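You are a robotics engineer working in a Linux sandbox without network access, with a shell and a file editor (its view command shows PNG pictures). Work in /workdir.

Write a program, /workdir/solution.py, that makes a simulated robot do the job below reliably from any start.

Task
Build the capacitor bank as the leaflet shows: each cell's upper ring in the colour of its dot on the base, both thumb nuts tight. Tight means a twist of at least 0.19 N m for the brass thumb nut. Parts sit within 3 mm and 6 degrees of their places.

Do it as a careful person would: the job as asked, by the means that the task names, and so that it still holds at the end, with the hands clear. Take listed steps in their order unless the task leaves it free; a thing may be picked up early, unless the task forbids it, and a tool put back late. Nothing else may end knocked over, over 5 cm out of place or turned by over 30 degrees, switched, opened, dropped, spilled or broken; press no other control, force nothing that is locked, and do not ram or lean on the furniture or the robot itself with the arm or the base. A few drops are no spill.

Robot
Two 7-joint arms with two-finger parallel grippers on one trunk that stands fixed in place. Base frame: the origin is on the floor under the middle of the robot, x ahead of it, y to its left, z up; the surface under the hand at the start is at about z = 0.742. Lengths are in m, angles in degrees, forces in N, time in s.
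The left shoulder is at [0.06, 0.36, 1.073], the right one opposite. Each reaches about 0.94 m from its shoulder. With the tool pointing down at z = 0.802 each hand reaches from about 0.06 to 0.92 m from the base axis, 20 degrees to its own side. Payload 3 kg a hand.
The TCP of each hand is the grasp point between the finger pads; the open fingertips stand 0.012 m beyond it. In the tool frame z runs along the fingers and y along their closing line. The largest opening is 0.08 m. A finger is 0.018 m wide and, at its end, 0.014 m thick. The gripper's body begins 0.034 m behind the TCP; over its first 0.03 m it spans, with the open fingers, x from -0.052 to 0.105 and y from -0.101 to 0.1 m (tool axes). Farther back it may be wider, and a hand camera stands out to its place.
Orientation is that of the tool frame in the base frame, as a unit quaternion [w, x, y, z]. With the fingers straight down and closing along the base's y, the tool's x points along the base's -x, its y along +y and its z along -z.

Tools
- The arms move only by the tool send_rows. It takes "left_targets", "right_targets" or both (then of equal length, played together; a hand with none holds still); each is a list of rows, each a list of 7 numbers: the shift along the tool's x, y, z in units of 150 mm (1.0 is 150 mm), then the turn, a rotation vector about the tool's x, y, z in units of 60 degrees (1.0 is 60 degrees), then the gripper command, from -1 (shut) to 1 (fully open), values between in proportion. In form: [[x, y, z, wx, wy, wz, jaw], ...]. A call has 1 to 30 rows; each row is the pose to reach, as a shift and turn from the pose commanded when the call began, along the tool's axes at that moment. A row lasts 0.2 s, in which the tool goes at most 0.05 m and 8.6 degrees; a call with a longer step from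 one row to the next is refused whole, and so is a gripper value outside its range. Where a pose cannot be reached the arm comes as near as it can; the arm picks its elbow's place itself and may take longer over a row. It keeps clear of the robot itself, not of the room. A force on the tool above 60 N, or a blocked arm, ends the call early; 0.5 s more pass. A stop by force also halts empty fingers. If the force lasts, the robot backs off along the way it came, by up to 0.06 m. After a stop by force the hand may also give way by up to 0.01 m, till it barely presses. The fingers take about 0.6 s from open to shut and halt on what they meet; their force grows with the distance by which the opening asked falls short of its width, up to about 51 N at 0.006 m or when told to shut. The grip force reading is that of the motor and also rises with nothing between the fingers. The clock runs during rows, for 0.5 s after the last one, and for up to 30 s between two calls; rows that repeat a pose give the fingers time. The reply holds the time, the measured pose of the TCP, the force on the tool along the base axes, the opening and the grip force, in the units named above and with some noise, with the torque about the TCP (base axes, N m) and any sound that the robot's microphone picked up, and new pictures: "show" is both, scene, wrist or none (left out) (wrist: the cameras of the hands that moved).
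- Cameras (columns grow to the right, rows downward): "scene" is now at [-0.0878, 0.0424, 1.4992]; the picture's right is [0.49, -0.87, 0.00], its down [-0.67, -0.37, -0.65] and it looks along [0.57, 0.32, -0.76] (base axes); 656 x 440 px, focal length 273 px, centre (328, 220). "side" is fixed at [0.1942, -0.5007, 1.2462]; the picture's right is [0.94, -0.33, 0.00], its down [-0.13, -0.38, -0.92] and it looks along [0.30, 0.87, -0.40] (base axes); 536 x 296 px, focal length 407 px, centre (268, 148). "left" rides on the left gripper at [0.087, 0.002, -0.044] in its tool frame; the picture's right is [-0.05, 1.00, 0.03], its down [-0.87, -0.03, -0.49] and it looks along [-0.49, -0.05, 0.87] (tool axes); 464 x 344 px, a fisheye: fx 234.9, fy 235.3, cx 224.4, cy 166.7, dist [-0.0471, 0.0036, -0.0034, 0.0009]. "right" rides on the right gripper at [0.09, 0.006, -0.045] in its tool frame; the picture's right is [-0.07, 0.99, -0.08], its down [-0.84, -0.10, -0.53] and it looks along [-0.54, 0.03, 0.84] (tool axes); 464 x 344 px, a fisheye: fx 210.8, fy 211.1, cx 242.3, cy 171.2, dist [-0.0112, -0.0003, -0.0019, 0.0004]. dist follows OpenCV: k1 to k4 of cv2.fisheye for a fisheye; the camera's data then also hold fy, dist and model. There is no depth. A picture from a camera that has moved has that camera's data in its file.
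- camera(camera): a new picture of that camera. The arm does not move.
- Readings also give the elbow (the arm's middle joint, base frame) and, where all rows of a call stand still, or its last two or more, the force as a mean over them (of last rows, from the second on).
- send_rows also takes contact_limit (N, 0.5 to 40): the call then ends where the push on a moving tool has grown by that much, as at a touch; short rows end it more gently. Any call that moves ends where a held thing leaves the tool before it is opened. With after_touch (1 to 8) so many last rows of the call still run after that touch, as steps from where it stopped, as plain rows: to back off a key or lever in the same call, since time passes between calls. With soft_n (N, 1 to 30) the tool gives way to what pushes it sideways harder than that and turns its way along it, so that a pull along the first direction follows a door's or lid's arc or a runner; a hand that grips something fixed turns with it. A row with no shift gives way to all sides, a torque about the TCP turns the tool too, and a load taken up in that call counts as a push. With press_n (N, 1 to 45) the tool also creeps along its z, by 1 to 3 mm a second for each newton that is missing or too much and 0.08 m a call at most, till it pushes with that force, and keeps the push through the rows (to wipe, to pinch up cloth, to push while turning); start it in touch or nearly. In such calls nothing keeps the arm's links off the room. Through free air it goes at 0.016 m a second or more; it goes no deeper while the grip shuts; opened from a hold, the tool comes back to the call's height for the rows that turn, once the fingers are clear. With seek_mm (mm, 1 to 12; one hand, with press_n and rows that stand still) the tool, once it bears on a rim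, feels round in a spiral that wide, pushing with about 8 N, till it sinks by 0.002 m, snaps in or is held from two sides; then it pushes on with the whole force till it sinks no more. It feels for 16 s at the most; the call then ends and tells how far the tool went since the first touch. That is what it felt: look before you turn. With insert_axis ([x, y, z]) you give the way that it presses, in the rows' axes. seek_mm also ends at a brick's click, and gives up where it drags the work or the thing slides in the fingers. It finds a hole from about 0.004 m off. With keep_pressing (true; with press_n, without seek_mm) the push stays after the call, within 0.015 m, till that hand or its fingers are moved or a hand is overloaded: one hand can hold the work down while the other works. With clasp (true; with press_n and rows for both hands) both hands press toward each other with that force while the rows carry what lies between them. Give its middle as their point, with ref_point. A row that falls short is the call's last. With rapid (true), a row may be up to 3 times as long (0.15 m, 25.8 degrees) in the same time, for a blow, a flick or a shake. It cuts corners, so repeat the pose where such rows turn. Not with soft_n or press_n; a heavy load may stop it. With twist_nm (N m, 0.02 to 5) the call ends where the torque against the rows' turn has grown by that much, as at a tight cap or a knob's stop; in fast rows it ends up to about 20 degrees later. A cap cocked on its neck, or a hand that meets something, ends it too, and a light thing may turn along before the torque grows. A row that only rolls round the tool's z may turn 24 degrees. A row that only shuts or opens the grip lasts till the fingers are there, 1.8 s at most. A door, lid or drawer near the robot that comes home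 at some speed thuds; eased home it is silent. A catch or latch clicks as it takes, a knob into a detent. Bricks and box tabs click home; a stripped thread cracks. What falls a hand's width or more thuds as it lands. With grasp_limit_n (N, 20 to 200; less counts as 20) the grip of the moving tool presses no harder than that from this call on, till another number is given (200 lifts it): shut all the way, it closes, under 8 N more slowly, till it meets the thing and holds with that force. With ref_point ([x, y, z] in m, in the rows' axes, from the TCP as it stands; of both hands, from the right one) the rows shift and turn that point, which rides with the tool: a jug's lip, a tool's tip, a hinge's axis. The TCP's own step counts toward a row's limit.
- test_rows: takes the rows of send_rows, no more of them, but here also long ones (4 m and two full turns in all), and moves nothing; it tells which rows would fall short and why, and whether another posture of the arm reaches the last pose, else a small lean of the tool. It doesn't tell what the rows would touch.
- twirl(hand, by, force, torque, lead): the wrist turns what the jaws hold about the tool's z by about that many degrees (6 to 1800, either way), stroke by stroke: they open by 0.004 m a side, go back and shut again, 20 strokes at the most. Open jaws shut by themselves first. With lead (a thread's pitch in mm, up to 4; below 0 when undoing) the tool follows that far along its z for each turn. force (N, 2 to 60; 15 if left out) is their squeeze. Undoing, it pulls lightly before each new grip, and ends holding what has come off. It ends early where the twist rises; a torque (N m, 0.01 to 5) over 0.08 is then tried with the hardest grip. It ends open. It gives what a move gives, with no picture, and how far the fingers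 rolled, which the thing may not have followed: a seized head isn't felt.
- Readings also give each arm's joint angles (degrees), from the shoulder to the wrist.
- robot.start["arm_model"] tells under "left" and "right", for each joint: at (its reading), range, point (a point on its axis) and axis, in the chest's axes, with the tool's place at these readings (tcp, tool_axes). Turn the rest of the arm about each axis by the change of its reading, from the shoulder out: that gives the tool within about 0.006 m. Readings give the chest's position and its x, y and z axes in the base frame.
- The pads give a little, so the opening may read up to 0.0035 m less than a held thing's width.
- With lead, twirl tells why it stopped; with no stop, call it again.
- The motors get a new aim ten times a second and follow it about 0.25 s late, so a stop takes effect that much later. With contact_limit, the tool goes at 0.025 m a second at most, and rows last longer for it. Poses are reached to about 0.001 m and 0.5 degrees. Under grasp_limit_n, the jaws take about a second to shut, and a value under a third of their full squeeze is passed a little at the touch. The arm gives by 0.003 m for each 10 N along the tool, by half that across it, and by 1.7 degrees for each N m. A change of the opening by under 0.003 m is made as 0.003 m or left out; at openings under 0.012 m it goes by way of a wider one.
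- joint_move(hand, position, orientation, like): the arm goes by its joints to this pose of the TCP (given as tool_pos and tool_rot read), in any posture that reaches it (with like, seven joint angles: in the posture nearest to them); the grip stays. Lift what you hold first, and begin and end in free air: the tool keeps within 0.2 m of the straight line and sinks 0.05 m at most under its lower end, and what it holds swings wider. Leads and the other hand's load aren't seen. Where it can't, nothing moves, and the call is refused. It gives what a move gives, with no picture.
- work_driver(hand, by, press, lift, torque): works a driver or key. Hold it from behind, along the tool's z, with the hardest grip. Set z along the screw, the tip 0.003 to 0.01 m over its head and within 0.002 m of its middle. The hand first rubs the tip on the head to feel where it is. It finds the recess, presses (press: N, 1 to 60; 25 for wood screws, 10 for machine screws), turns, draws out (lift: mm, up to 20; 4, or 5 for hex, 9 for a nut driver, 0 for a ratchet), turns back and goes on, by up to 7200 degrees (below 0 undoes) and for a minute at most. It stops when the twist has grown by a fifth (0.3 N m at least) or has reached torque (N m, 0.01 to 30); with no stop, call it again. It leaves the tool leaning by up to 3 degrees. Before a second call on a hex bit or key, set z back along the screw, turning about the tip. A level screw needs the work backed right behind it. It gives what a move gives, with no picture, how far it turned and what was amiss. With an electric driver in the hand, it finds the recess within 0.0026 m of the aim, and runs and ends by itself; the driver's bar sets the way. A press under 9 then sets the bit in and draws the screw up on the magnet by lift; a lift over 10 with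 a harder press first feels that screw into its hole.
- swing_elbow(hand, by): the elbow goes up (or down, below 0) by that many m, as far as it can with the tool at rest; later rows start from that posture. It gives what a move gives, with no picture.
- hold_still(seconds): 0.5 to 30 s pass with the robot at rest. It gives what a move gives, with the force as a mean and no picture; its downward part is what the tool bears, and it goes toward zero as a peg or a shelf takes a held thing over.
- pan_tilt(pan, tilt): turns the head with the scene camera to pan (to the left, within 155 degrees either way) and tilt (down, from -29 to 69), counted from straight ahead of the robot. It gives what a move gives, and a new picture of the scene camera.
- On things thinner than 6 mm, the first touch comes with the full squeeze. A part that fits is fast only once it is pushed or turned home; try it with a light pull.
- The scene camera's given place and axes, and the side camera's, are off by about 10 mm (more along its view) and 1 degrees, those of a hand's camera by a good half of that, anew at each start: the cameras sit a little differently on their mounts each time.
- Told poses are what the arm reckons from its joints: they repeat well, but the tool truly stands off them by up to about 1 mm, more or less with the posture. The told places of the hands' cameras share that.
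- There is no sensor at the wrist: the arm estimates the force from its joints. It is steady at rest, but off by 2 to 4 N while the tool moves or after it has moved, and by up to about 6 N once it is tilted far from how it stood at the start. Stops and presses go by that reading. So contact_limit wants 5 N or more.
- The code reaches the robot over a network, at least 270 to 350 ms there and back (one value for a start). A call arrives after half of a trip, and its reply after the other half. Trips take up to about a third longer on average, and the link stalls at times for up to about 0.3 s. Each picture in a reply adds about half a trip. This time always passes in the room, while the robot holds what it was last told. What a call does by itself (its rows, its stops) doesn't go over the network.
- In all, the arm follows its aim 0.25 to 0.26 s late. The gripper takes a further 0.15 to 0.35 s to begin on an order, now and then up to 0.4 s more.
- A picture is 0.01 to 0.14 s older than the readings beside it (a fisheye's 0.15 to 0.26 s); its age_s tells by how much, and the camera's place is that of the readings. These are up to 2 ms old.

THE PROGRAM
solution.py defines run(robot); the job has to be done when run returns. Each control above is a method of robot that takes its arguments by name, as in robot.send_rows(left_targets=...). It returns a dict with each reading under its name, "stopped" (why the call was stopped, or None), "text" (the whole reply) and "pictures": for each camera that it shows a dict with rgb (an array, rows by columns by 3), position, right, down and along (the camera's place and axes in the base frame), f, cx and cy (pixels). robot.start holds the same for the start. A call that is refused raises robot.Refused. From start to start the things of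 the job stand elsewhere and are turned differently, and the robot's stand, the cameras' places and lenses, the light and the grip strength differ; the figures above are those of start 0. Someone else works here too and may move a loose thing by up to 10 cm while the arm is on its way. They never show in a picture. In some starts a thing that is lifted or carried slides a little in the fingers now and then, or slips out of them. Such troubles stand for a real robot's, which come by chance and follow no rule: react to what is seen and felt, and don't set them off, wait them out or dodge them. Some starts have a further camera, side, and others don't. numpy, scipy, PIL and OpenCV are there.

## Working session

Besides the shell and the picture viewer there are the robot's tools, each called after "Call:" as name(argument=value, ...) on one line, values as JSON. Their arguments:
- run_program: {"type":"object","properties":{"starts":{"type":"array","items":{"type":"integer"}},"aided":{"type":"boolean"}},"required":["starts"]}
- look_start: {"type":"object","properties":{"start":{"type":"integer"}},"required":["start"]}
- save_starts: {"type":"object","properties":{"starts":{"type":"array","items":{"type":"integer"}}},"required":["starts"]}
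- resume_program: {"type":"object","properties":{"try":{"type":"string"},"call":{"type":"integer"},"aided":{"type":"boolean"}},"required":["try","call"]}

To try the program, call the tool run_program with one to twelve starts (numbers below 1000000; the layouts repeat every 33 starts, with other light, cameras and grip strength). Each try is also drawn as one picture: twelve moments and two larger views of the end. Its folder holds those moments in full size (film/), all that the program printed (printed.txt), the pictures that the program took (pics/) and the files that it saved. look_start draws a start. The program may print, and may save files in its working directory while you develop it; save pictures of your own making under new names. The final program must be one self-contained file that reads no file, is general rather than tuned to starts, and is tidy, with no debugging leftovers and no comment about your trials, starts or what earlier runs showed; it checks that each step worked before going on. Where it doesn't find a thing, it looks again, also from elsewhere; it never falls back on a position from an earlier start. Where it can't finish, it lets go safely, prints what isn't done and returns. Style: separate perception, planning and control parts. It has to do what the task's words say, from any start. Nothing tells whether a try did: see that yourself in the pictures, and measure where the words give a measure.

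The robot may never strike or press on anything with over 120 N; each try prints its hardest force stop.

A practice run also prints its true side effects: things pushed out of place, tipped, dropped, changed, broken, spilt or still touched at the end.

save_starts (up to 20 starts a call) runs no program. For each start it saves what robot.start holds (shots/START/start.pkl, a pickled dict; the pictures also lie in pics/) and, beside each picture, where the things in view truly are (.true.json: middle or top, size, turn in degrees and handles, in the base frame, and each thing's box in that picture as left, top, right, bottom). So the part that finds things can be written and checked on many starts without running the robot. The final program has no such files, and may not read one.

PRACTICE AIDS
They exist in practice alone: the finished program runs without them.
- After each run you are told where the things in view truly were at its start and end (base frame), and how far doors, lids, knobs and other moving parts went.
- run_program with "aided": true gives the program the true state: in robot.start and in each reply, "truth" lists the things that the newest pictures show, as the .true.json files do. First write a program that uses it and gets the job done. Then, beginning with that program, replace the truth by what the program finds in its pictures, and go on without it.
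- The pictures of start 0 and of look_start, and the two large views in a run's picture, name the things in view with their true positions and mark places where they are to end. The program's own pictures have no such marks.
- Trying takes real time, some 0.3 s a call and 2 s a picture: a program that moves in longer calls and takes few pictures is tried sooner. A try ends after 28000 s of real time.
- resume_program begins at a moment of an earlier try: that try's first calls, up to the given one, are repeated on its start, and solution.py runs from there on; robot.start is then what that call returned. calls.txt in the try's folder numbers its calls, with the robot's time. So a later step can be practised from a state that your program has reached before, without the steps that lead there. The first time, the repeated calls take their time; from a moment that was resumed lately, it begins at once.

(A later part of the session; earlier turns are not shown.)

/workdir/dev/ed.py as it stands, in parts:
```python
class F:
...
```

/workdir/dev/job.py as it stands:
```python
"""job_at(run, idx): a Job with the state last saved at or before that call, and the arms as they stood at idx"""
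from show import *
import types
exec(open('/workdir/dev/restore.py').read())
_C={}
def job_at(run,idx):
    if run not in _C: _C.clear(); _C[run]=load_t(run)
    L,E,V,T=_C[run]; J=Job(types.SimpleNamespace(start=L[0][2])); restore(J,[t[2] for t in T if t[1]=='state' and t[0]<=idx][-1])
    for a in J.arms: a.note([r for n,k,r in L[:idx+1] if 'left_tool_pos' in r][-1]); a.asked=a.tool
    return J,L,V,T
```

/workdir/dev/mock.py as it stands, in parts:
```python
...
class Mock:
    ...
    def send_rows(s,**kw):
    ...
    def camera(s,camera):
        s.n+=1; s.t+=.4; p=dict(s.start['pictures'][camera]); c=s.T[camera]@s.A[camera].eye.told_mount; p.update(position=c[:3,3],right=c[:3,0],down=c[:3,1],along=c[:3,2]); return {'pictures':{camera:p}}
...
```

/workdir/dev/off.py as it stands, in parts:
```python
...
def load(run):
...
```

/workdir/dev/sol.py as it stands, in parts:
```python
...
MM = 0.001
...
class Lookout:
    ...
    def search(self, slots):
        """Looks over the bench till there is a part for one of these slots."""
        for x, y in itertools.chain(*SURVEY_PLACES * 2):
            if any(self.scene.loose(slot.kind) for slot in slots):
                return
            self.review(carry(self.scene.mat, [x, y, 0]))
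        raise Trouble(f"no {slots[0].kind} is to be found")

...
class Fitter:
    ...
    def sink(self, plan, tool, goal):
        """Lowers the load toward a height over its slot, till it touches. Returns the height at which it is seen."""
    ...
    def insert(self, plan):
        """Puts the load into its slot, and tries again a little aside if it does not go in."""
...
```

```bash
cd /workdir && export OMP_NUM_THREADS=1 OPENBLAS_NUM_THREADS=1 && python3 - <<'E'
import pickle,numpy as np
L=pickle.load(open('runs/024_start71/log.pkl','rb'))
for i in (557,559):
    n,kw,r=L[i]; print(i,{k:(np.round(np.array(v)[:,[0,1,2,6]]*[150,150,150,1],1).tolist() if isinstance(v,list) else v) for k,v in kw.items()}); print(r['text'][:900])
for i in (558,560,562):
    print(i,[ (t) for t in L[i][2]['truth'] if 'post' in str(t) or 'bar' in str(t)])
E
python3 dev/show.py 024_start71 raw 558 560 562
```

```text
557 {'right_targets': [[0.0, 0.0, 0.0, -1.0], [-0.0, 0.0, 1.4, -1.0], [-0.0, 0.0, 2.9, -1.0], [-0.0, 0.0, 4.3, -1.0], [-0.0, 0.0, 5.7, -1.0], [-0.0, 0.0, 7.2, -1.0], [-0.0, 0.0, 8.6, -1.0], [-0.0, 0.0, 10.1, -1.0], [-0.0, 0.0, 11.5, -1.0], [-0.0, 0.0, 11.5, -1.0]], 'contact_limit': 10}
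clock: 1377.3
left_tool_pos: [0.3702, 0.2829, 1.3728]
left_tool_rot: [-0.001, -0.545, 0.839, -0.001]
left_force: [-0.8, 0.8, 0.2]
left_moment: [0.03, -0.22, -0.03]
left_grip_width: 0.0799
left_grip_force: 0.1
left_joint angles: [13.4, -33.8, 0.3, 105.6, 0.3, 108.2, 79.7]
left_elbow: [-0.0442, 0.3839, 1.382]
right_tool_pos: [0.5521, 0.1249, 0.86]
right_tool_rot: [0.0, 0.737, -0.676, -0.001]
right_force: [0.4, 1.2, -1.5]
right_moment: [-0.04, -0.11, 0.04]
right_grip_width: 0.0265
right_grip_force: 43.4
right_joint angles: [43.4, 39.3, 1.3, 93.1, -0.9, 47.6, -49.9]
right_elbow: [0.251, -0.1771, 1.265]
right joints allow a turn about the tool's z of: [190.0, -180.0]
chest position: [-0.0002, -0.0, 1.0729]
chest axes: [[1.0, 0.0, 0.0], [0.0, 1.0, 0.0], [0.0, 0.0, 1.0]]
head pan, tilt: [6.0, 52.3]
559 {'right_targets': [[-0.0, 0.0, 0.0, -1.0], [-0.0, 0.0, 1.4, -1.0], [-0.0, 0.0, 2.8, -1.0], [-0.0, 0.0, 4.2, -1.0], [-0.0, 0.0, 5.6, -1.0], [-0.0, 0.0, 7.0, -1.0], [-0.0, 0.0, 8.4, -1.0], [-0.0, 0.0, 9.8, -1.0], [-0.0, 0.0, 11.2, -1.0], [-0.0, 0.0, 12.6, -1.0], [-0.0, 0.0, 12.6, -1.0]], 'contact_limit': 10}
clock: 1380.9
left_tool_pos: [0.3698, 0.2829, 1.3732]
left_tool_rot: [0.0, -0.545, 0.839, -0.001]
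left_force: [-1.3, 0.7, -0.2]
left_moment: [0.02, -0.2, 0.01]
left_grip_width: 0.0799
left_grip_force: 0.1
left_joint angles: [13.4, -33.8, 0.3, 105.5, 0.3, 108.2, 79.7]
left_elbow: [-0.045, 0.3841, 1.3811]
right_tool_pos: [0.5546, 0.1256, 0.8531]
right_tool_rot: [0.0, 0.734, -0.679, -0.002]
right_force: [4.6, 2.8, 1.8]
right_moment: [-0.37, -0.02, -0.04]
right_grip_width: 0.0273
right_grip_force: 42.8
right_joint angles: [43.3, 40.3, 1.4, 92.6, -0.9, 47.1, -49.6]
right_elbow: [0.253, -0.175, 1.261]
right joints allow a turn about the tool's z of: [190.0, -180.0]
chest position: [-0.0003, 0.0001, 1.0729]
chest axes: [[1.0, 0.0, 0.0001], [0.0, 1.0, -0.0001], [-0.0001, 0.0001, 1.0]]
head pan, tilt: [6.0, 52.3]
stops so far: 1, the hardest at 152 N
stopped in row 11 (right hand): the force on t
558 [{'name': 'clamp bar', 'centre': [0.552, 0.125, 0.85], 'size': [0.302, 0.027, 0.008], 'yaw': -85.0, 'tilt': 0, 'foot_top_z': [0.846, 0.854]}, {'name': 'red terminal post', 'centre': [0.544, 0.227, 0.842], 'size': [0.02, 0.02, 0.022], 'yaw': -139.0, 'tilt': 0, 'foot_top_z': [0.831, 0.853]}, {'name': 'black terminal post', 'centre': [0.561, 0.021, 0.842], 'size': [0.02, 0.02, 0.022], 'yaw': 102.0, 'tilt': 0, 'foot_top_z': [0.831, 0.853]}]
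560 [{'name': 'clamp bar', 'centre': [0.555, 0.125, 0.846], 'size': [0.302, 0.027, 0.008], 'yaw': -86.0, 'tilt': 15, 'foot_top_z': [0.834, 0.858]}, {'name': 'red terminal post', 'centre': [0.547, 0.227, 0.842], 'size': [0.02, 0.02, 0.022], 'yaw': -143.0, 'tilt': 0, 'foot_top_z': [0.831, 0.853]}, {'name': 'black terminal post', 'centre': [0.56, 0.022, 0.844], 'size': [0.02, 0.02, 0.022], 'yaw': 116.0, 'tilt': 15, 'foot_top_z': [0.83, 0.858]}]
562 [{'name': 'clamp bar', 'centre': [0.553, 0.125, 0.866], 'size': [0.302, 0.027, 0.008], 'yaw': -85.0, 'tilt': 15, 'foot_top_z': [0.854, 0.878]}, {'name': 'red terminal post', 'centre': [0.547, 0.227, 0.842], 'size': [0.02, 0.02, 0.022], 'yaw': -143.0, 'tilt': 0, 'foot_top_z': [0.831, 0.853]}, {'name': 'black terminal post', 'centre': [0.562, 0.022, 0.842], 'size': [0.02, 0.02, 0.022], 'yaw': 117.0, 'tilt': 0, 'foot_top_z': [0.831, 0.853]}]
```

View /workdir/v/m.png

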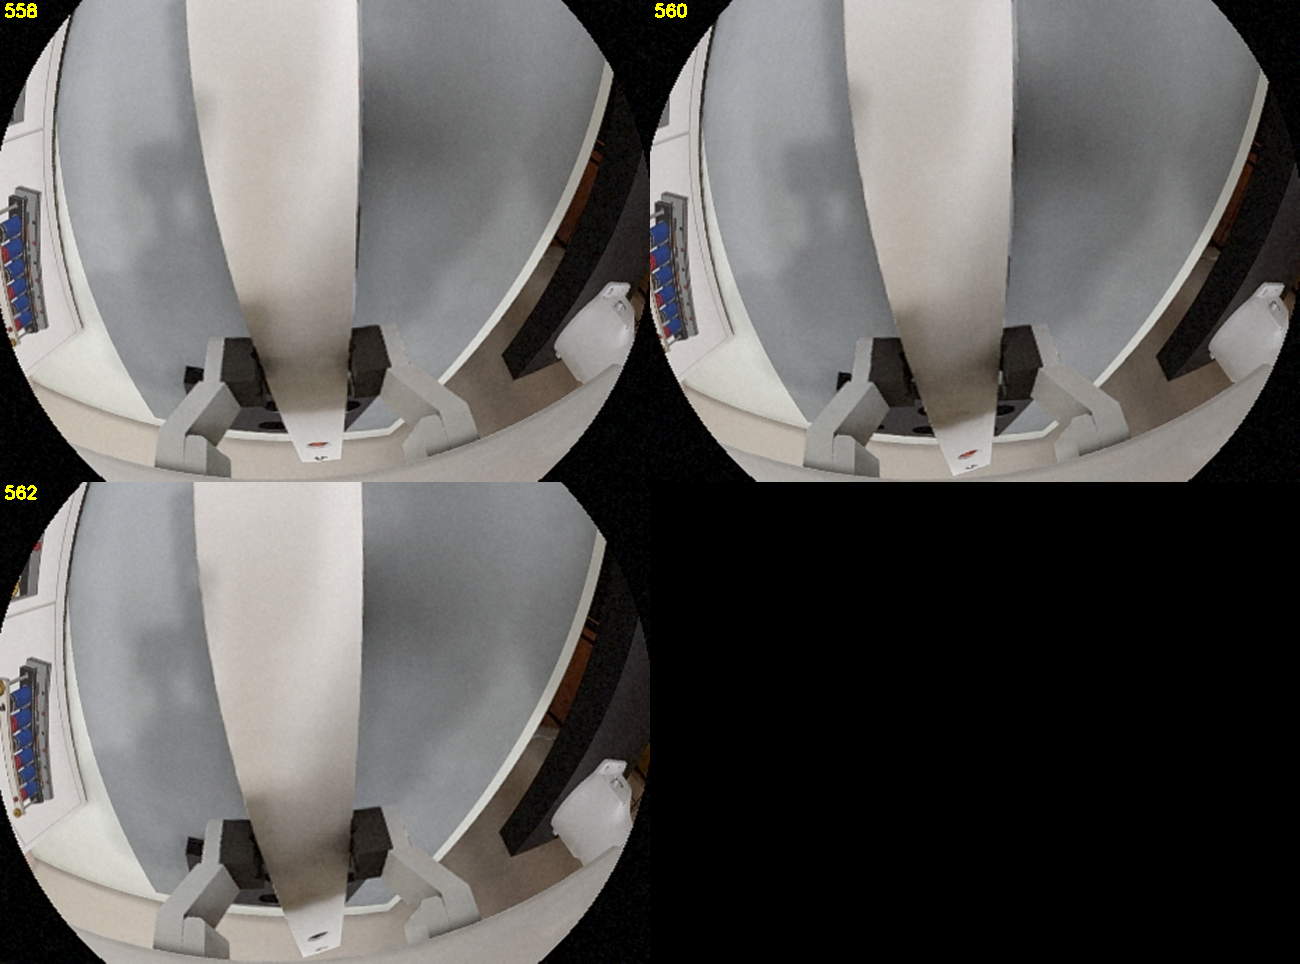

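```bash
cd /workdir && export OMP_NUM_THREADS=1 OPENBLAS_NUM_THREADS=1 && cat dev/margin.py dev/tplan2.py; (nohup sh -c 'python3 dev/margin.py 6 7 8 11 14 15 19 27 32 3 > v/margin.txt 2>&1; python3 dev/tplan2.py 7 14 32 27 15 11 > v/tplan2.txt 2>&1' >/dev/null 2>&1 &) 
cat > solution.py <<'E'
import numpy as np
def rows(depths): return [[0,0,d/150,0,0,0,-1] for d in depths]
def run(robot):
    def show(tag,r):
        c=robot.camera(camera='right')
        print(tag, r['right_tool_pos'], r['right_force'], r['right_moment'], r['right_grip_width'], (r.get('stopped') or '')[:110], [(t['name'][:5],t['centre'][2],t['tilt']) for t in c['truth'] if 'post' in t['name'] or 'bar' in t['name']])
    robot.camera(camera='right')
    r=robot.send_rows(right_targets=rows([0,*np.linspace(1.4,12.6,9),12.6]),contact_limit=10); show('same',r)
E
```

```text
"""margin.py layouts: cost of taking each lying cell (standing ones gone), as found / bench 12 mm lower, higher / obstacles 6 mm fatter"""
from why import *
for n in sys.argv[1:]:
    J=job_for(n); S=J.scene; fill(J,2); P=J.planner; out=[]
    S.parts=[p for p in S.parts if p.kind!='cell' or abs(p.frame[2,2])<.5]
    def cost(p):
        st=P.both_arms(p,p.frame,True); return min((s.costs+[g.cost for g in s.grips]).min() for s in st.values())
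    for p in S.loose('cell'):
        c=[cost(p)]
        if c[0]>4:
            for dz in (.012,-.012):
                old=[a.kinematics for a in J.arms]
                for a in J.arms: a.kinematics=Kinematics(a.robot.start['arm_model'][a.side],np.array(a.robot.start['chest position'])+dz*Z)
                c.append(cost(p))
                for a,k in zip(J.arms,old): a.kinematics=k
            old=dict(S.fixtures)
            for k,m in (('leaflet',.006),('wall',.002)): S.fixtures[k]=Solid(old[k].frame,np.array(old[k].half)+m)
            c.append(cost(p)); S.fixtures=old
        out.append('/'.join('%.0f'%x for x in c))
    print(n,round(S.bench*1e3),' '.join(out),flush=True)
"""tplan2.py layouts.. : plans the whole job on saved scenes"""
import sys; sys.path.insert(0,'/workdir/dev')
from job import *
import time
def job_for(n,rb=None):
    st,D=pickle.load(open(f'/workdir/dev/scenes/{n}.pkl','rb')); rb=rb or types.SimpleNamespace(); rb.start=st; J=Job(rb); restore(J,D); J.scene.fixtures.pop('fuse holder',0); J.scene.fixtures.update({k:J.scene.block(*c) for k,c in FURNITURE.items()}); return J
def play(J,until=None):
    out=[]
    try:
      for step in J.steps[:until]:
        for _ in range(16):
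            slots=[s for s in step if s.part is None]
            if not slots: break
            p=J.next_transfer(slots,True)
            if not p.grip:
                w=(p.leave-p.take)[:3,3]; out.append('%sSLIDE%s:%.0f(%.0f)[%.0f,%.0f]'%(p.arm.side[0].upper(),p.part.kind[:2],p.cost,angle_between(p.take[:3,2],-Z),*(w@J.scene.base[:3,:2]*1e3))); p.part.frame=shifted(p.part.frame,w); continue
            if p.cost>3 or not p.slot: out.append('%s%s:%.0f(%.0f/%.0f)'%(p.arm.side[0].upper(),(p.slot.name[:2]+p.slot.name[-1]) if p.slot else '>'+p.part.kind[:2]+(('E%.0f'%(p.grip.width/J.scene.unit)) if not p.grip.final else '')+('!' if p.part.kind!=slots[0].kind and slots[0].kind=='cell' else ''),p.cost,angle_between(p.take[:3,2],-Z),angle_between(p.leave[:3,2],-Z)))
            p.part.frame=p.leave@inverse(p.grip.tool)
            if p.tries:
                a=angle_between(p.part.frame[:3,2],Z); t,h=min(STANCES[p.part.kind],key=lambda s:abs(s[0]-a)); f=p.part.frame
                p.part.frame=pose([*f[:2,3],J.scene.bench+h*J.scene.unit],turn(unit(np.cross(Z,f[:3,2])),t-a)@f[:3,:3])
            if p.slot: p.slot.part=p.part; p.part.built_in=True
            if p.slot and p.slot.name=='lower link 2': J.scene.move_base(shifted(J.scene.base,J.planner.base_shift()))
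            for a in J.arms: a.parked=a is not p.arm
        else: raise Trouble('LOOP')
      if until is None: out+=['%s%d'%((k:=J.planner.stroke(s)).arm.side[0],k.sweep) for s in J.steps[-1]]
    except Trouble as e: out.append('**'+str(e))
    return ' '.join(out)
if __name__=='__main__':
    for n in sys.argv[1:]: t=time.time(); o=play(job_for(n)); print(n,'%ds'%(time.time()-t),o,flush=True)
```

Call:
resume_program(try="024_start71", call=557, aided=true)

```text
start 71: the program ran to its end; ended at 1382 s after 3 calls; force stops 1, the hardest at 152 N; side effects: bank bar is still touched; picture: runs/026_start71/film.png
truly, at the start (base frame, m): blue cell middle [0.647, 0.252, 0.762], turned -166.0 degrees; blue cell middle [0.499, 0.375, 0.787], turned -95.0 degrees; blue cell middle [0.581, 0.429, 0.787], turned -170.0 degrees; blue cell middle [0.737, 0.347, 0.762], turned 117.0 degrees; blue cell middle [0.626, 0.535, 0.762], turned 138.0 degrees; blue cell middle [0.637, 0.349, 0.787], turned 10.0 degrees; copper link middle [0.372, -0.098, 0.762], turned -67.0 degrees; copper link middle [0.423, -0.109, 0.762], turned -80.0 degrees; copper link middle [0.479, -0.107, 0.762], turned -98.0 degrees; copper link middle [0.529, -0.108, 0.762], turned 77.0 degrees; copper link middle [0.575, -0.118, 0.762], turned 65.0 degrees; cell frame middle [0.424, 0.148, 0.749], turned -96.0 degrees; clamp bar middle [0.344, 0.122, 0.749], turned -99.0 degrees; red terminal post middle [0.303, -0.11, 0.756], turned -162.0 degrees; black terminal post middle [0.474, -0.266, 0.756], turned 77.0 degrees; brass thumb nut middle [0.395, -0.252, 0.751], turned -158.0 degrees
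truly, at the end (base frame, m): blue cell middle [0.548, 0.227, 0.798], turned -31.0 degrees; blue cell middle [0.563, 0.022, 0.798], turned 39.0 degrees; blue cell middle [0.55, 0.187, 0.798], turned -174.0 degrees; blue cell middle [0.559, 0.064, 0.798], turned 23.0 degrees; blue cell middle [0.553, 0.146, 0.798], turned -92.0 degrees; blue cell middle [0.556, 0.105, 0.798], turned -97.0 degrees; copper link middle [0.56, 0.043, 0.762], turned -86.0 degrees; copper link middle [0.558, 0.084, 0.834], turned -87.0 degrees; copper link middle [0.555, 0.125, 0.762], turned -85.0 degrees; copper link middle [0.549, 0.207, 0.762], turned 95.0 degrees; copper link middle [0.551, 0.166, 0.834], turned 94.0 degrees; cell frame middle [0.555, 0.125, 0.779], turned -86.0 degrees; clamp bar middle [0.555, 0.125, 0.846], turned -86.0 degrees; red terminal post middle [0.547, 0.227, 0.842], turned -143.0 degrees; black terminal post middle [0.56, 0.022, 0.844], turned 116.0 degrees; brass thumb nut middle [0.395, -0.252, 0.751], turned -158.0 degrees
same [0.5543, 0.1257, 0.8532] [4.6, 2.8, 1.8] [-0.37, -0.02, -0.04] 0.0273 stopped in row 11 (right hand): the force on the tool passed its limit at 152 N (the readings are from after t [('clamp', 0.846, 15), ('red t', 0.842, 0), ('black', 0.844, 15)]
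```

```bash
cd /workdir && cat > solution.py <<'E'
import numpy as np
def rows(depths): return [[0,0,d/150,0,0,0,-1] for d in depths]
def run(robot):
    def show(tag,r):
        c=robot.camera(camera='right')
        print(tag, r['right_tool_pos'][2], r['right_force'], r['right_moment'], (r.get('stopped') or '')[30:90], [(t['centre'][2],t['tilt'],t['yaw']) for t in c['truth'] if 'black' in t['name'] or 'bar' in t['name']])
    robot.camera(camera='right')
    r=robot.send_rows(right_targets=rows([0,*np.linspace(1.4,7,5),7]),contact_limit=10); show(7,r)
    for k in range(8):
        r=robot.send_rows(right_targets=rows([0.8,0.8]),contact_limit=10); show(round(7.8+.8*k,1),r)
        if r.get('stopped'): break
E
cat v/margin.txt v/tplan2.txt
```

```text
6 746 3 0 3
7 747 11/34/11/11 1 0
8 747 0 3 3
11 739 1 5/5/5/5 1
14 731 2 3 1
15 743 1 0 1
19 731 0 2 4
27 748 15/15/15/inf 0 5/5/5/6
32 739 1 6/6/7/7 0
3 742 9/9/9/9 3 0
7 245s R>ce:7(5/5) Rce1:4(27/65) L>ce:7(5/5) Lce5:4(46/45) L>ceE72:17(40/40) Lce3:4(45/45) r120 r120
14 295s L>ce:7(11/5) Lce1:4(27/65) L>ceE65:8(10/0) L>ce:8(11/5) Rce3:3(35/55) r120 r120
32 203s Lce5:3(35/55) L>ce:7(18/15) Lce1:4(25/65) L>ce:10(25/18) L>liE68:4(0/0) R>nu:2(0/0) l120 l120
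27 293s L>ce:6(5/11) Rce3:4(27/65) L>ceE72:15(20/0) Rce5:3(45/45) L>ceE65:41(10/10) Rce1:4(46/45) l120 l120
```

Call:
resume_program(try="024_start71", call=557, aided=true)

```text
start 71: the program ran to its end; ended at 1396 s after 19 calls; force stops 0; side effects: bank bar is still touched; picture: runs/027_start71/film.png
truly, at the start (base frame, m): blue cell middle [0.647, 0.252, 0.762], turned -166.0 degrees; blue cell middle [0.499, 0.375, 0.787], turned -95.0 degrees; blue cell middle [0.581, 0.429, 0.787], turned -170.0 degrees; blue cell middle [0.737, 0.347, 0.762], turned 117.0 degrees; blue cell middle [0.626, 0.535, 0.762], turned 138.0 degrees; blue cell middle [0.637, 0.349, 0.787], turned 10.0 degrees; copper link middle [0.372, -0.098, 0.762], turned -67.0 degrees; copper link middle [0.423, -0.109, 0.762], turned -80.0 degrees; copper link middle [0.479, -0.107, 0.762], turned -98.0 degrees; copper link middle [0.529, -0.108, 0.762], turned 77.0 degrees; copper link middle [0.575, -0.118, 0.762], turned 65.0 degrees; cell frame middle [0.424, 0.148, 0.749], turned -96.0 degrees; clamp bar middle [0.344, 0.122, 0.749], turned -99.0 degrees; red terminal post middle [0.303, -0.11, 0.756], turned -162.0 degrees; black terminal post middle [0.474, -0.266, 0.756], turned 77.0 degrees; brass thumb nut middle [0.395, -0.252, 0.751], turned -158.0 degrees
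truly, at the end (base frame, m): blue cell middle [0.543, 0.227, 0.798], turned -32.0 degrees; blue cell middle [0.561, 0.021, 0.798], turned 40.0 degrees; blue cell middle [0.547, 0.186, 0.798], turned -168.0 degrees; blue cell middle [0.557, 0.063, 0.798], turned 25.0 degrees; blue cell middle [0.55, 0.145, 0.798], turned -90.0 degrees; blue cell middle [0.554, 0.104, 0.798], turned -96.0 degrees; copper link middle [0.559, 0.042, 0.762], turned -85.0 degrees; copper link middle [0.556, 0.083, 0.834], turned -85.0 degrees; copper link middle [0.552, 0.125, 0.762], turned -86.0 degrees; copper link middle [0.545, 0.206, 0.762], turned 95.0 degrees; copper link middle [0.549, 0.166, 0.834], turned 94.0 degrees; cell frame middle [0.552, 0.124, 0.779], turned -85.0 degrees; clamp bar middle [0.553, 0.125, 0.841], turned -85.0 degrees; red terminal post middle [0.544, 0.227, 0.842], turned -139.0 degrees; black terminal post middle [0.561, 0.021, 0.842], turned 102.0 degrees; brass thumb nut middle [0.395, -0.252, 0.751], turned -158.0 degrees
7 0.8523 [0.0, 2.0, -0.8] [-0.17, -0.21, -0.08]  [(0.842, 0, -85.0), (0.842, 0, 102.0)]
7.8 0.852 [-0.1, 2.0, -0.6] [-0.17, -0.21, -0.06]  [(0.842, 0, -85.0), (0.842, 0, 102.0)]
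8.6 0.8511 [0.2, 1.4, -0.3] [-0.11, -0.14, 0.03]  [(0.841, 0, -85.0), (0.842, 0, 102.0)]
9.4 0.8511 [-0.2, 0.7, 2.4] [-0.07, -0.18, -0.03]  [(0.841, 0, -85.0), (0.842, 0, 102.0)]
10.2 0.8511 [0.0, 0.9, 2.5] [-0.06, -0.18, -0.02]  [(0.841, 0, -85.0), (0.842, 0, 102.0)]
11.0 0.8511 [-0.5, 0.4, 4.5] [-0.08, -0.18, -0.03]  [(0.841, 0, -85.0), (0.842, 0, 102.0)]
11.8 0.8511 [-1.0, -0.2, 6.1] [-0.08, -0.15, -0.06]  [(0.841, 0, -85.0), (0.842, 0, 102.0)]
12.6 0.8511 [-1.8, -1.0, 8.1] [-0.09, -0.14, -0.08]  [(0.841, 0, -85.0), (0.842, 0, 102.0)]
13.4 0.8511 [-2.4, -1.3, 9.8] [-0.14, -0.11, -0.11]  [(0.841, 0, -85.0), (0.842, 0, 102.0)]
```

```bash
cd /workdir && cat > solution.py <<'E'
import numpy as np
def run(robot):
    rng=np.random.default_rng(1); at=np.zeros(4)
    def go(points,**k):
        nonlocal at
        r=robot.send_rows(right_targets=[[*((p-at)[:3]/150),0,0,(p-at)[3]/60,-1] for p in points],**k); at=points[-1]; return r
    r=go([np.array([0,0,z,0]) for z in (2,4,6,6)]); F=[]
    for n in range(160):
        o=rng.uniform(-1,1,4)*[.6,.6,0,.1]
        r=go([o+[0,0,z,0] for z in (9,6,5.6,7,8.4,9.8,11.2,12.6,12.6)][(n==0):]); F.append(r['right_force'][2])
        if r.get('stopped') or r['right_grip_width']>.0268: print(n,o.round(1),r['right_tool_pos'],r['right_force'],r.get('stopped')); break
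    c=robot.camera(camera='right')
    print(n,np.percentile(F,[0,50,100]),[(t['centre'][2],t['tilt'],t['yaw']) for t in c['truth'] if 'black' in t['name'] or 'bar' in t['name']])
E
```

```text
(no output)
```

Call:
resume_program(try="024_start71", call=557, aided=true)

```text
start 71: the program ran to its end; ended at 1810 s after 162 calls; force stops 0; side effects: bank bar is still touched; picture: runs/028_start71/film.png
truly, at the start (base frame, m): blue cell middle [0.647, 0.252, 0.762], turned -166.0 degrees; blue cell middle [0.499, 0.375, 0.787], turned -95.0 degrees; blue cell middle [0.581, 0.429, 0.787], turned -170.0 degrees; blue cell middle [0.737, 0.347, 0.762], turned 117.0 degrees; blue cell middle [0.626, 0.535, 0.762], turned 138.0 degrees; blue cell middle [0.637, 0.349, 0.787], turned 10.0 degrees; copper link middle [0.372, -0.098, 0.762], turned -67.0 degrees; copper link middle [0.423, -0.109, 0.762], turned -80.0 degrees; copper link middle [0.479, -0.107, 0.762], turned -98.0 degrees; copper link middle [0.529, -0.108, 0.762], turned 77.0 degrees; copper link middle [0.575, -0.118, 0.762], turned 65.0 degrees; cell frame middle [0.424, 0.148, 0.749], turned -96.0 degrees; clamp bar middle [0.344, 0.122, 0.749], turned -99.0 degrees; red terminal post middle [0.303, -0.11, 0.756], turned -162.0 degrees; black terminal post middle [0.474, -0.266, 0.756], turned 77.0 degrees; brass thumb nut middle [0.395, -0.252, 0.751], turned -158.0 degrees
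truly, at the end (base frame, m): blue cell middle [0.545, 0.228, 0.798], turned -32.0 degrees; blue cell middle [0.562, 0.023, 0.798], turned 28.0 degrees; blue cell middle [0.548, 0.187, 0.798], turned -169.0 degrees; blue cell middle [0.431, -0.011, 0.762], turned 38.0 degrees; blue cell middle [0.552, 0.146, 0.798], turned -90.0 degrees; blue cell middle [0.555, 0.105, 0.798], turned -98.0 degrees; copper link middle [0.56, 0.043, 0.762], turned -85.0 degrees; copper link middle [0.489, 0.167, 0.756], turned 175.0 degrees; copper link middle [0.553, 0.125, 0.762], turned -85.0 degrees; copper link middle [0.546, 0.207, 0.762], turned 95.0 degrees; copper link middle [0.551, 0.167, 0.834], turned 95.0 degrees; cell frame middle [0.553, 0.125, 0.779], turned -85.0 degrees; clamp bar middle [0.552, 0.125, 0.841], turned -85.0 degrees; red terminal post middle [0.544, 0.228, 0.842], turned -141.0 degrees; black terminal post middle [0.562, 0.023, 0.842], turned 84.0 degrees; brass thumb nut middle [0.395, -0.252, 0.751], turned -158.0 degrees
159 [3.2 5.1 7.7] [(0.841, 2, -85.0), (0.842, 2, 84.0)]
```

```bash
cd /workdir; cat v/tplan2.txt | tail -2; python3 - <<'E'
import glob,re,numpy as np
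np.set_printoptions(suppress=True,precision=1,linewidth=200)
S={'frame':[],'bar':[]}
for f in sorted(glob.glob('runs/02[0234]_*/out.txt')):
    cur=None
    for l in open(f):
        m=re.match(r'\w+ hand: (.*) to (.*)',l)
        if m:
            cur=None
            if m.group(1) in S and 'free' not in m.group(2): cur=[]; S[m.group(1)].append((f[5:17],cur))
        elif cur is not None and ' sink ' in l:
            cur.append([float(x) for x in re.findall(r'-?\d+\.\d*',l)]+['True' in l])
        elif cur is not None and re.search(r'\] (cell frame|clamp bar) \[',l):
            cur.append([float(x) for x in re.findall(r'-?\d+\.\d*',l)]+[9])
for k,v in S.items():
    print(k,len(v),[ (n,len(c)) for n,c in v if len(c)!=3])
    A=np.array([c for n,c in v if len(c)==3])
    q=[0,10,50,90,100]
    print(' 1st: above-tool',np.percentile(A[:,0,4]-A[:,0,2],q))
    print(' 2nd: tool',np.percentile(A[:,1,2],q),'above',np.percentile(A[:,1,4],q),'stopped',A[:,1,6].mean())
    print(' inspect above',np.percentile(A[:,2,1],q))
E
```

```text
15 258s Rce3:4(27/65) L>ce:7(11/11) Lce5:4(46/45) R>ceE65:10(10/0) Rce1:4(45/45) r120 r120
11 191s Lce3:3(36/55) L>ce:7(5/11) Rce5:4(36/55) L>ceE65:10(40/0) Rce1:4(46/45) R>nu:2(0/0) l120 l120
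frame 49 [('023_start62/', 2), ('024_start74/', 0), ('024_start81/', 1), ('024_start93/', 0)]
 1st: above-tool [-0.4  0.   0.3  0.7  1.1]
 2nd: tool [-0.5 -0.1  0.2  0.6  1.1] above [-0.2  0.   0.3  0.4  1.5] stopped 0.4444444444444444
 inspect above [0. 0. 0. 0. 0.]
bar 44 [('020_start33/', 0), ('020_start38/', 5), ('020_start42/', 0), ('020_start43/', 5), ('022_start116', 5), ('022_start68/', 0), ('023_start77/', 5), ('024_start71/', 19), ('024_start73/', 0), ('024_start75/', 0), ('024_start76/', 0)]
 1st: above-tool [0.  0.1 0.2 0.6 2.6]
 2nd: tool [-1.  -0.5  0.   0.3  0.5] above [-1.  -0.4  0.3  0.8  1.3] stopped 0.12121212121212122
 inspect above [0. 0. 0. 0. 0.]
```

```bash
cd /workdir && export OMP_NUM_THREADS=1 OPENBLAS_NUM_THREADS=1 && cat dev/ed.py dev/build.py; python3 - <<'E'
import sys; sys.path.insert(0,'dev')
from ed import F
F('j_job').r('''            return self.sink(plan, tool, ledges[0] - 9 * MM) < ledges[0] - 3 * MM and -2.5 * MM < self.sink(plan, tool, -4 * MM) < 5 * MM
''','''            entered = self.sink(plan, tool, ledges[0] - 9 * MM) < ledges[0] - 3 * MM
            goals = 0.7 * MM, -4 * MM  # it is pressed on the loose stack only if it hangs askew
            return entered and any(-2.5 * MM < self.sink(plan, tool, goal) < 4.5 * MM for goal in goals)
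''')
E
grep -v '~' runs/024_start74/out.txt | head -48 | cut -c1-160
```

```text
class F:
    def __init__(s,name): s.p='/workdir/src/'+name+'.py'; s.t=open(s.p).read()
    def r(s,a,b):
        assert s.t.count(a)==1,(s.t.count(a),a); s.t=s.t.replace(a,b); return s.w()
    def cut(s,a,b,new):
        i=s.t.index(a); j=s.t.index(b,i+1) if b else len(s.t); s.t=s.t[:i]+new+s.t[j:]; return s.w()
    def w(s): open(s.p,'w').write(s.t); return s
import sys,glob
parts=sorted(glob.glob('/workdir/src/*.py'))+['/workdir/dev/'+a+'.py' for a in sys.argv[1:]]
open('/workdir/solution.py','w').write(''.join(open(p).read() for p in parts).rstrip('\n')+'\n')
open('/workdir/dev/sol.py','w').write(''.join(open(p).read() for p in sorted(glob.glob('/workdir/src/*.py'))))
left hand: link to lower link 2
   [84] t=115 cost 0.7 at [469.3  162.55 765.03] tilt 0/0 grip [0.   0.   9.42]
   [92] grip 17.7 18.9 14.0
   [101] sink [ 0.4 -0.4  0.9] False miss [0.5 0.9 0.1]
   [109] lower link 2 [ 0.6 -0.   0.2] [-0.6  0.2 -0. ]
left hand: link to lower link 3
   [109] t=184 cost 1.7 at [414.53 150.41 764.74] tilt 9/10 grip [ 0.   0.  10.8]
   [116] grip 18.0 18.9 14.0
   [125] sink [-1.1  0.3  3.3] True miss [1.3 3.4 0.2]
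   [126] send_rows STOP stopped in row 3 (left hand): it sank and bears again, or is held from two sides
   [126] KEY the left tool went since the first touch: [-0.0003, -0.0002, -0.0027]
   [128] sink [-1.1 -0.1  0.4] False miss [0.7 0.7 1.2]
   [136] lower link 3 [0.5 0.  0.1] [0.4 0.3 0. ]
left hand: link to lower link 1
   [136] t=244 cost 3.3 at [364.8  145.04 764.04] tilt 10/10 grip [ 0.   0.  10.8]
   [143] grip 18.0 18.9 14.0
   [152] sink [ 0.2 -0.1  0.3] False miss [0.4 0.5 0.2]
   [160] lower link 1 [0.2 0.4 5.1] [-0.1 -0.2 -0.5]
trouble: the lower link 1 does not sit right
left hand: link to lower link 1
   [173] t=316 cost 11.3 at [455.82 485.66 762.85] tilt 11/10 grip [ 0.   0.  10.8]
   [180] grip 18.0 18.9 14.0
   [189] sink [-0.2  0.   5.4] True miss [0.2 5.3 0.2]
   [190] KEY the left tool went since the first touch: [-0.0012, -0.0007, -0.0001]
   [192] sink [-1.9  0.2  5.1] True miss [1.5 5.2 0.1]
   [197] sink [-0.9  0.7  5.5] True miss [0.8 5.3 1.2]
   [198] KEY the left tool went since the first touch: [-0.0008, 0.0004, -0.0001]
   [200] sink [-1.5  1.3  5.2] True miss [1.2 5.2 1.4]
   [205] sink [-1.   0.   5.4] True miss [1.  5.4 0.3]
   [206] KEY the left tool went since the first touch: [-0.0009, -0.0009, -0.0001]
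   [208] sink [-1.4 -0.2  5. ] True miss [1.8 5.3 0.4]
   [213] sink [-0.9  1.4  5.3] True miss [0.4 5.3 0.8]
   [214] KEY the left tool went since the first touch: [-0.0007, 0.0001, -0.0001]
   [216] sink [-1.2  1.5  5.3] True miss [0.8 5.1 1.4]
trouble: the lower link 1 does not go in
   [218] t=498 cost 5.2 at [463.8  324.79 769.02] tilt 11/11 grip [-1.1  -0.83 11.5 ]
   [225] sink [-1.1 -0.1  5.2] True miss [0.9 5.2 0.1]
   [226] KEY the left tool went since the first touch: [-0.0009, 0.0002, 0.0]
   [228] sink [-2.4  0.3  5. ] True miss [1.9 5.1 0.4]
   [233] sink [-1.1 -0.1  5. ] True miss [0.3 5.3 0.3]
   [234] KEY the left tool went since the first touch: [-0.0009, -0.0003, -0.0001]
   [236] sink [-2.  -0.4  4.8] True miss [1.4 5.2 0.4]
   [241] sink [-1.4 -0.3  5.4] True miss [1.6 5.3 0.8]
   [242] KEY the left tool went since the first touch: [0.0002, -0.0017, 0.0]
   [244] sink [-2.2 -2.2  5.4] True miss [1.8 5.1 1.1]
   [249] sink [ 0.1 -0.   5. ] True miss [1.4 5.4 0.3]
   [250] KEY the left tool went since the first touch: [-0.0012, 0.0001, -0.0001]
   [252] sink [-1.3  0.1  4.8] True miss [1.7 5.2 0.2]
```

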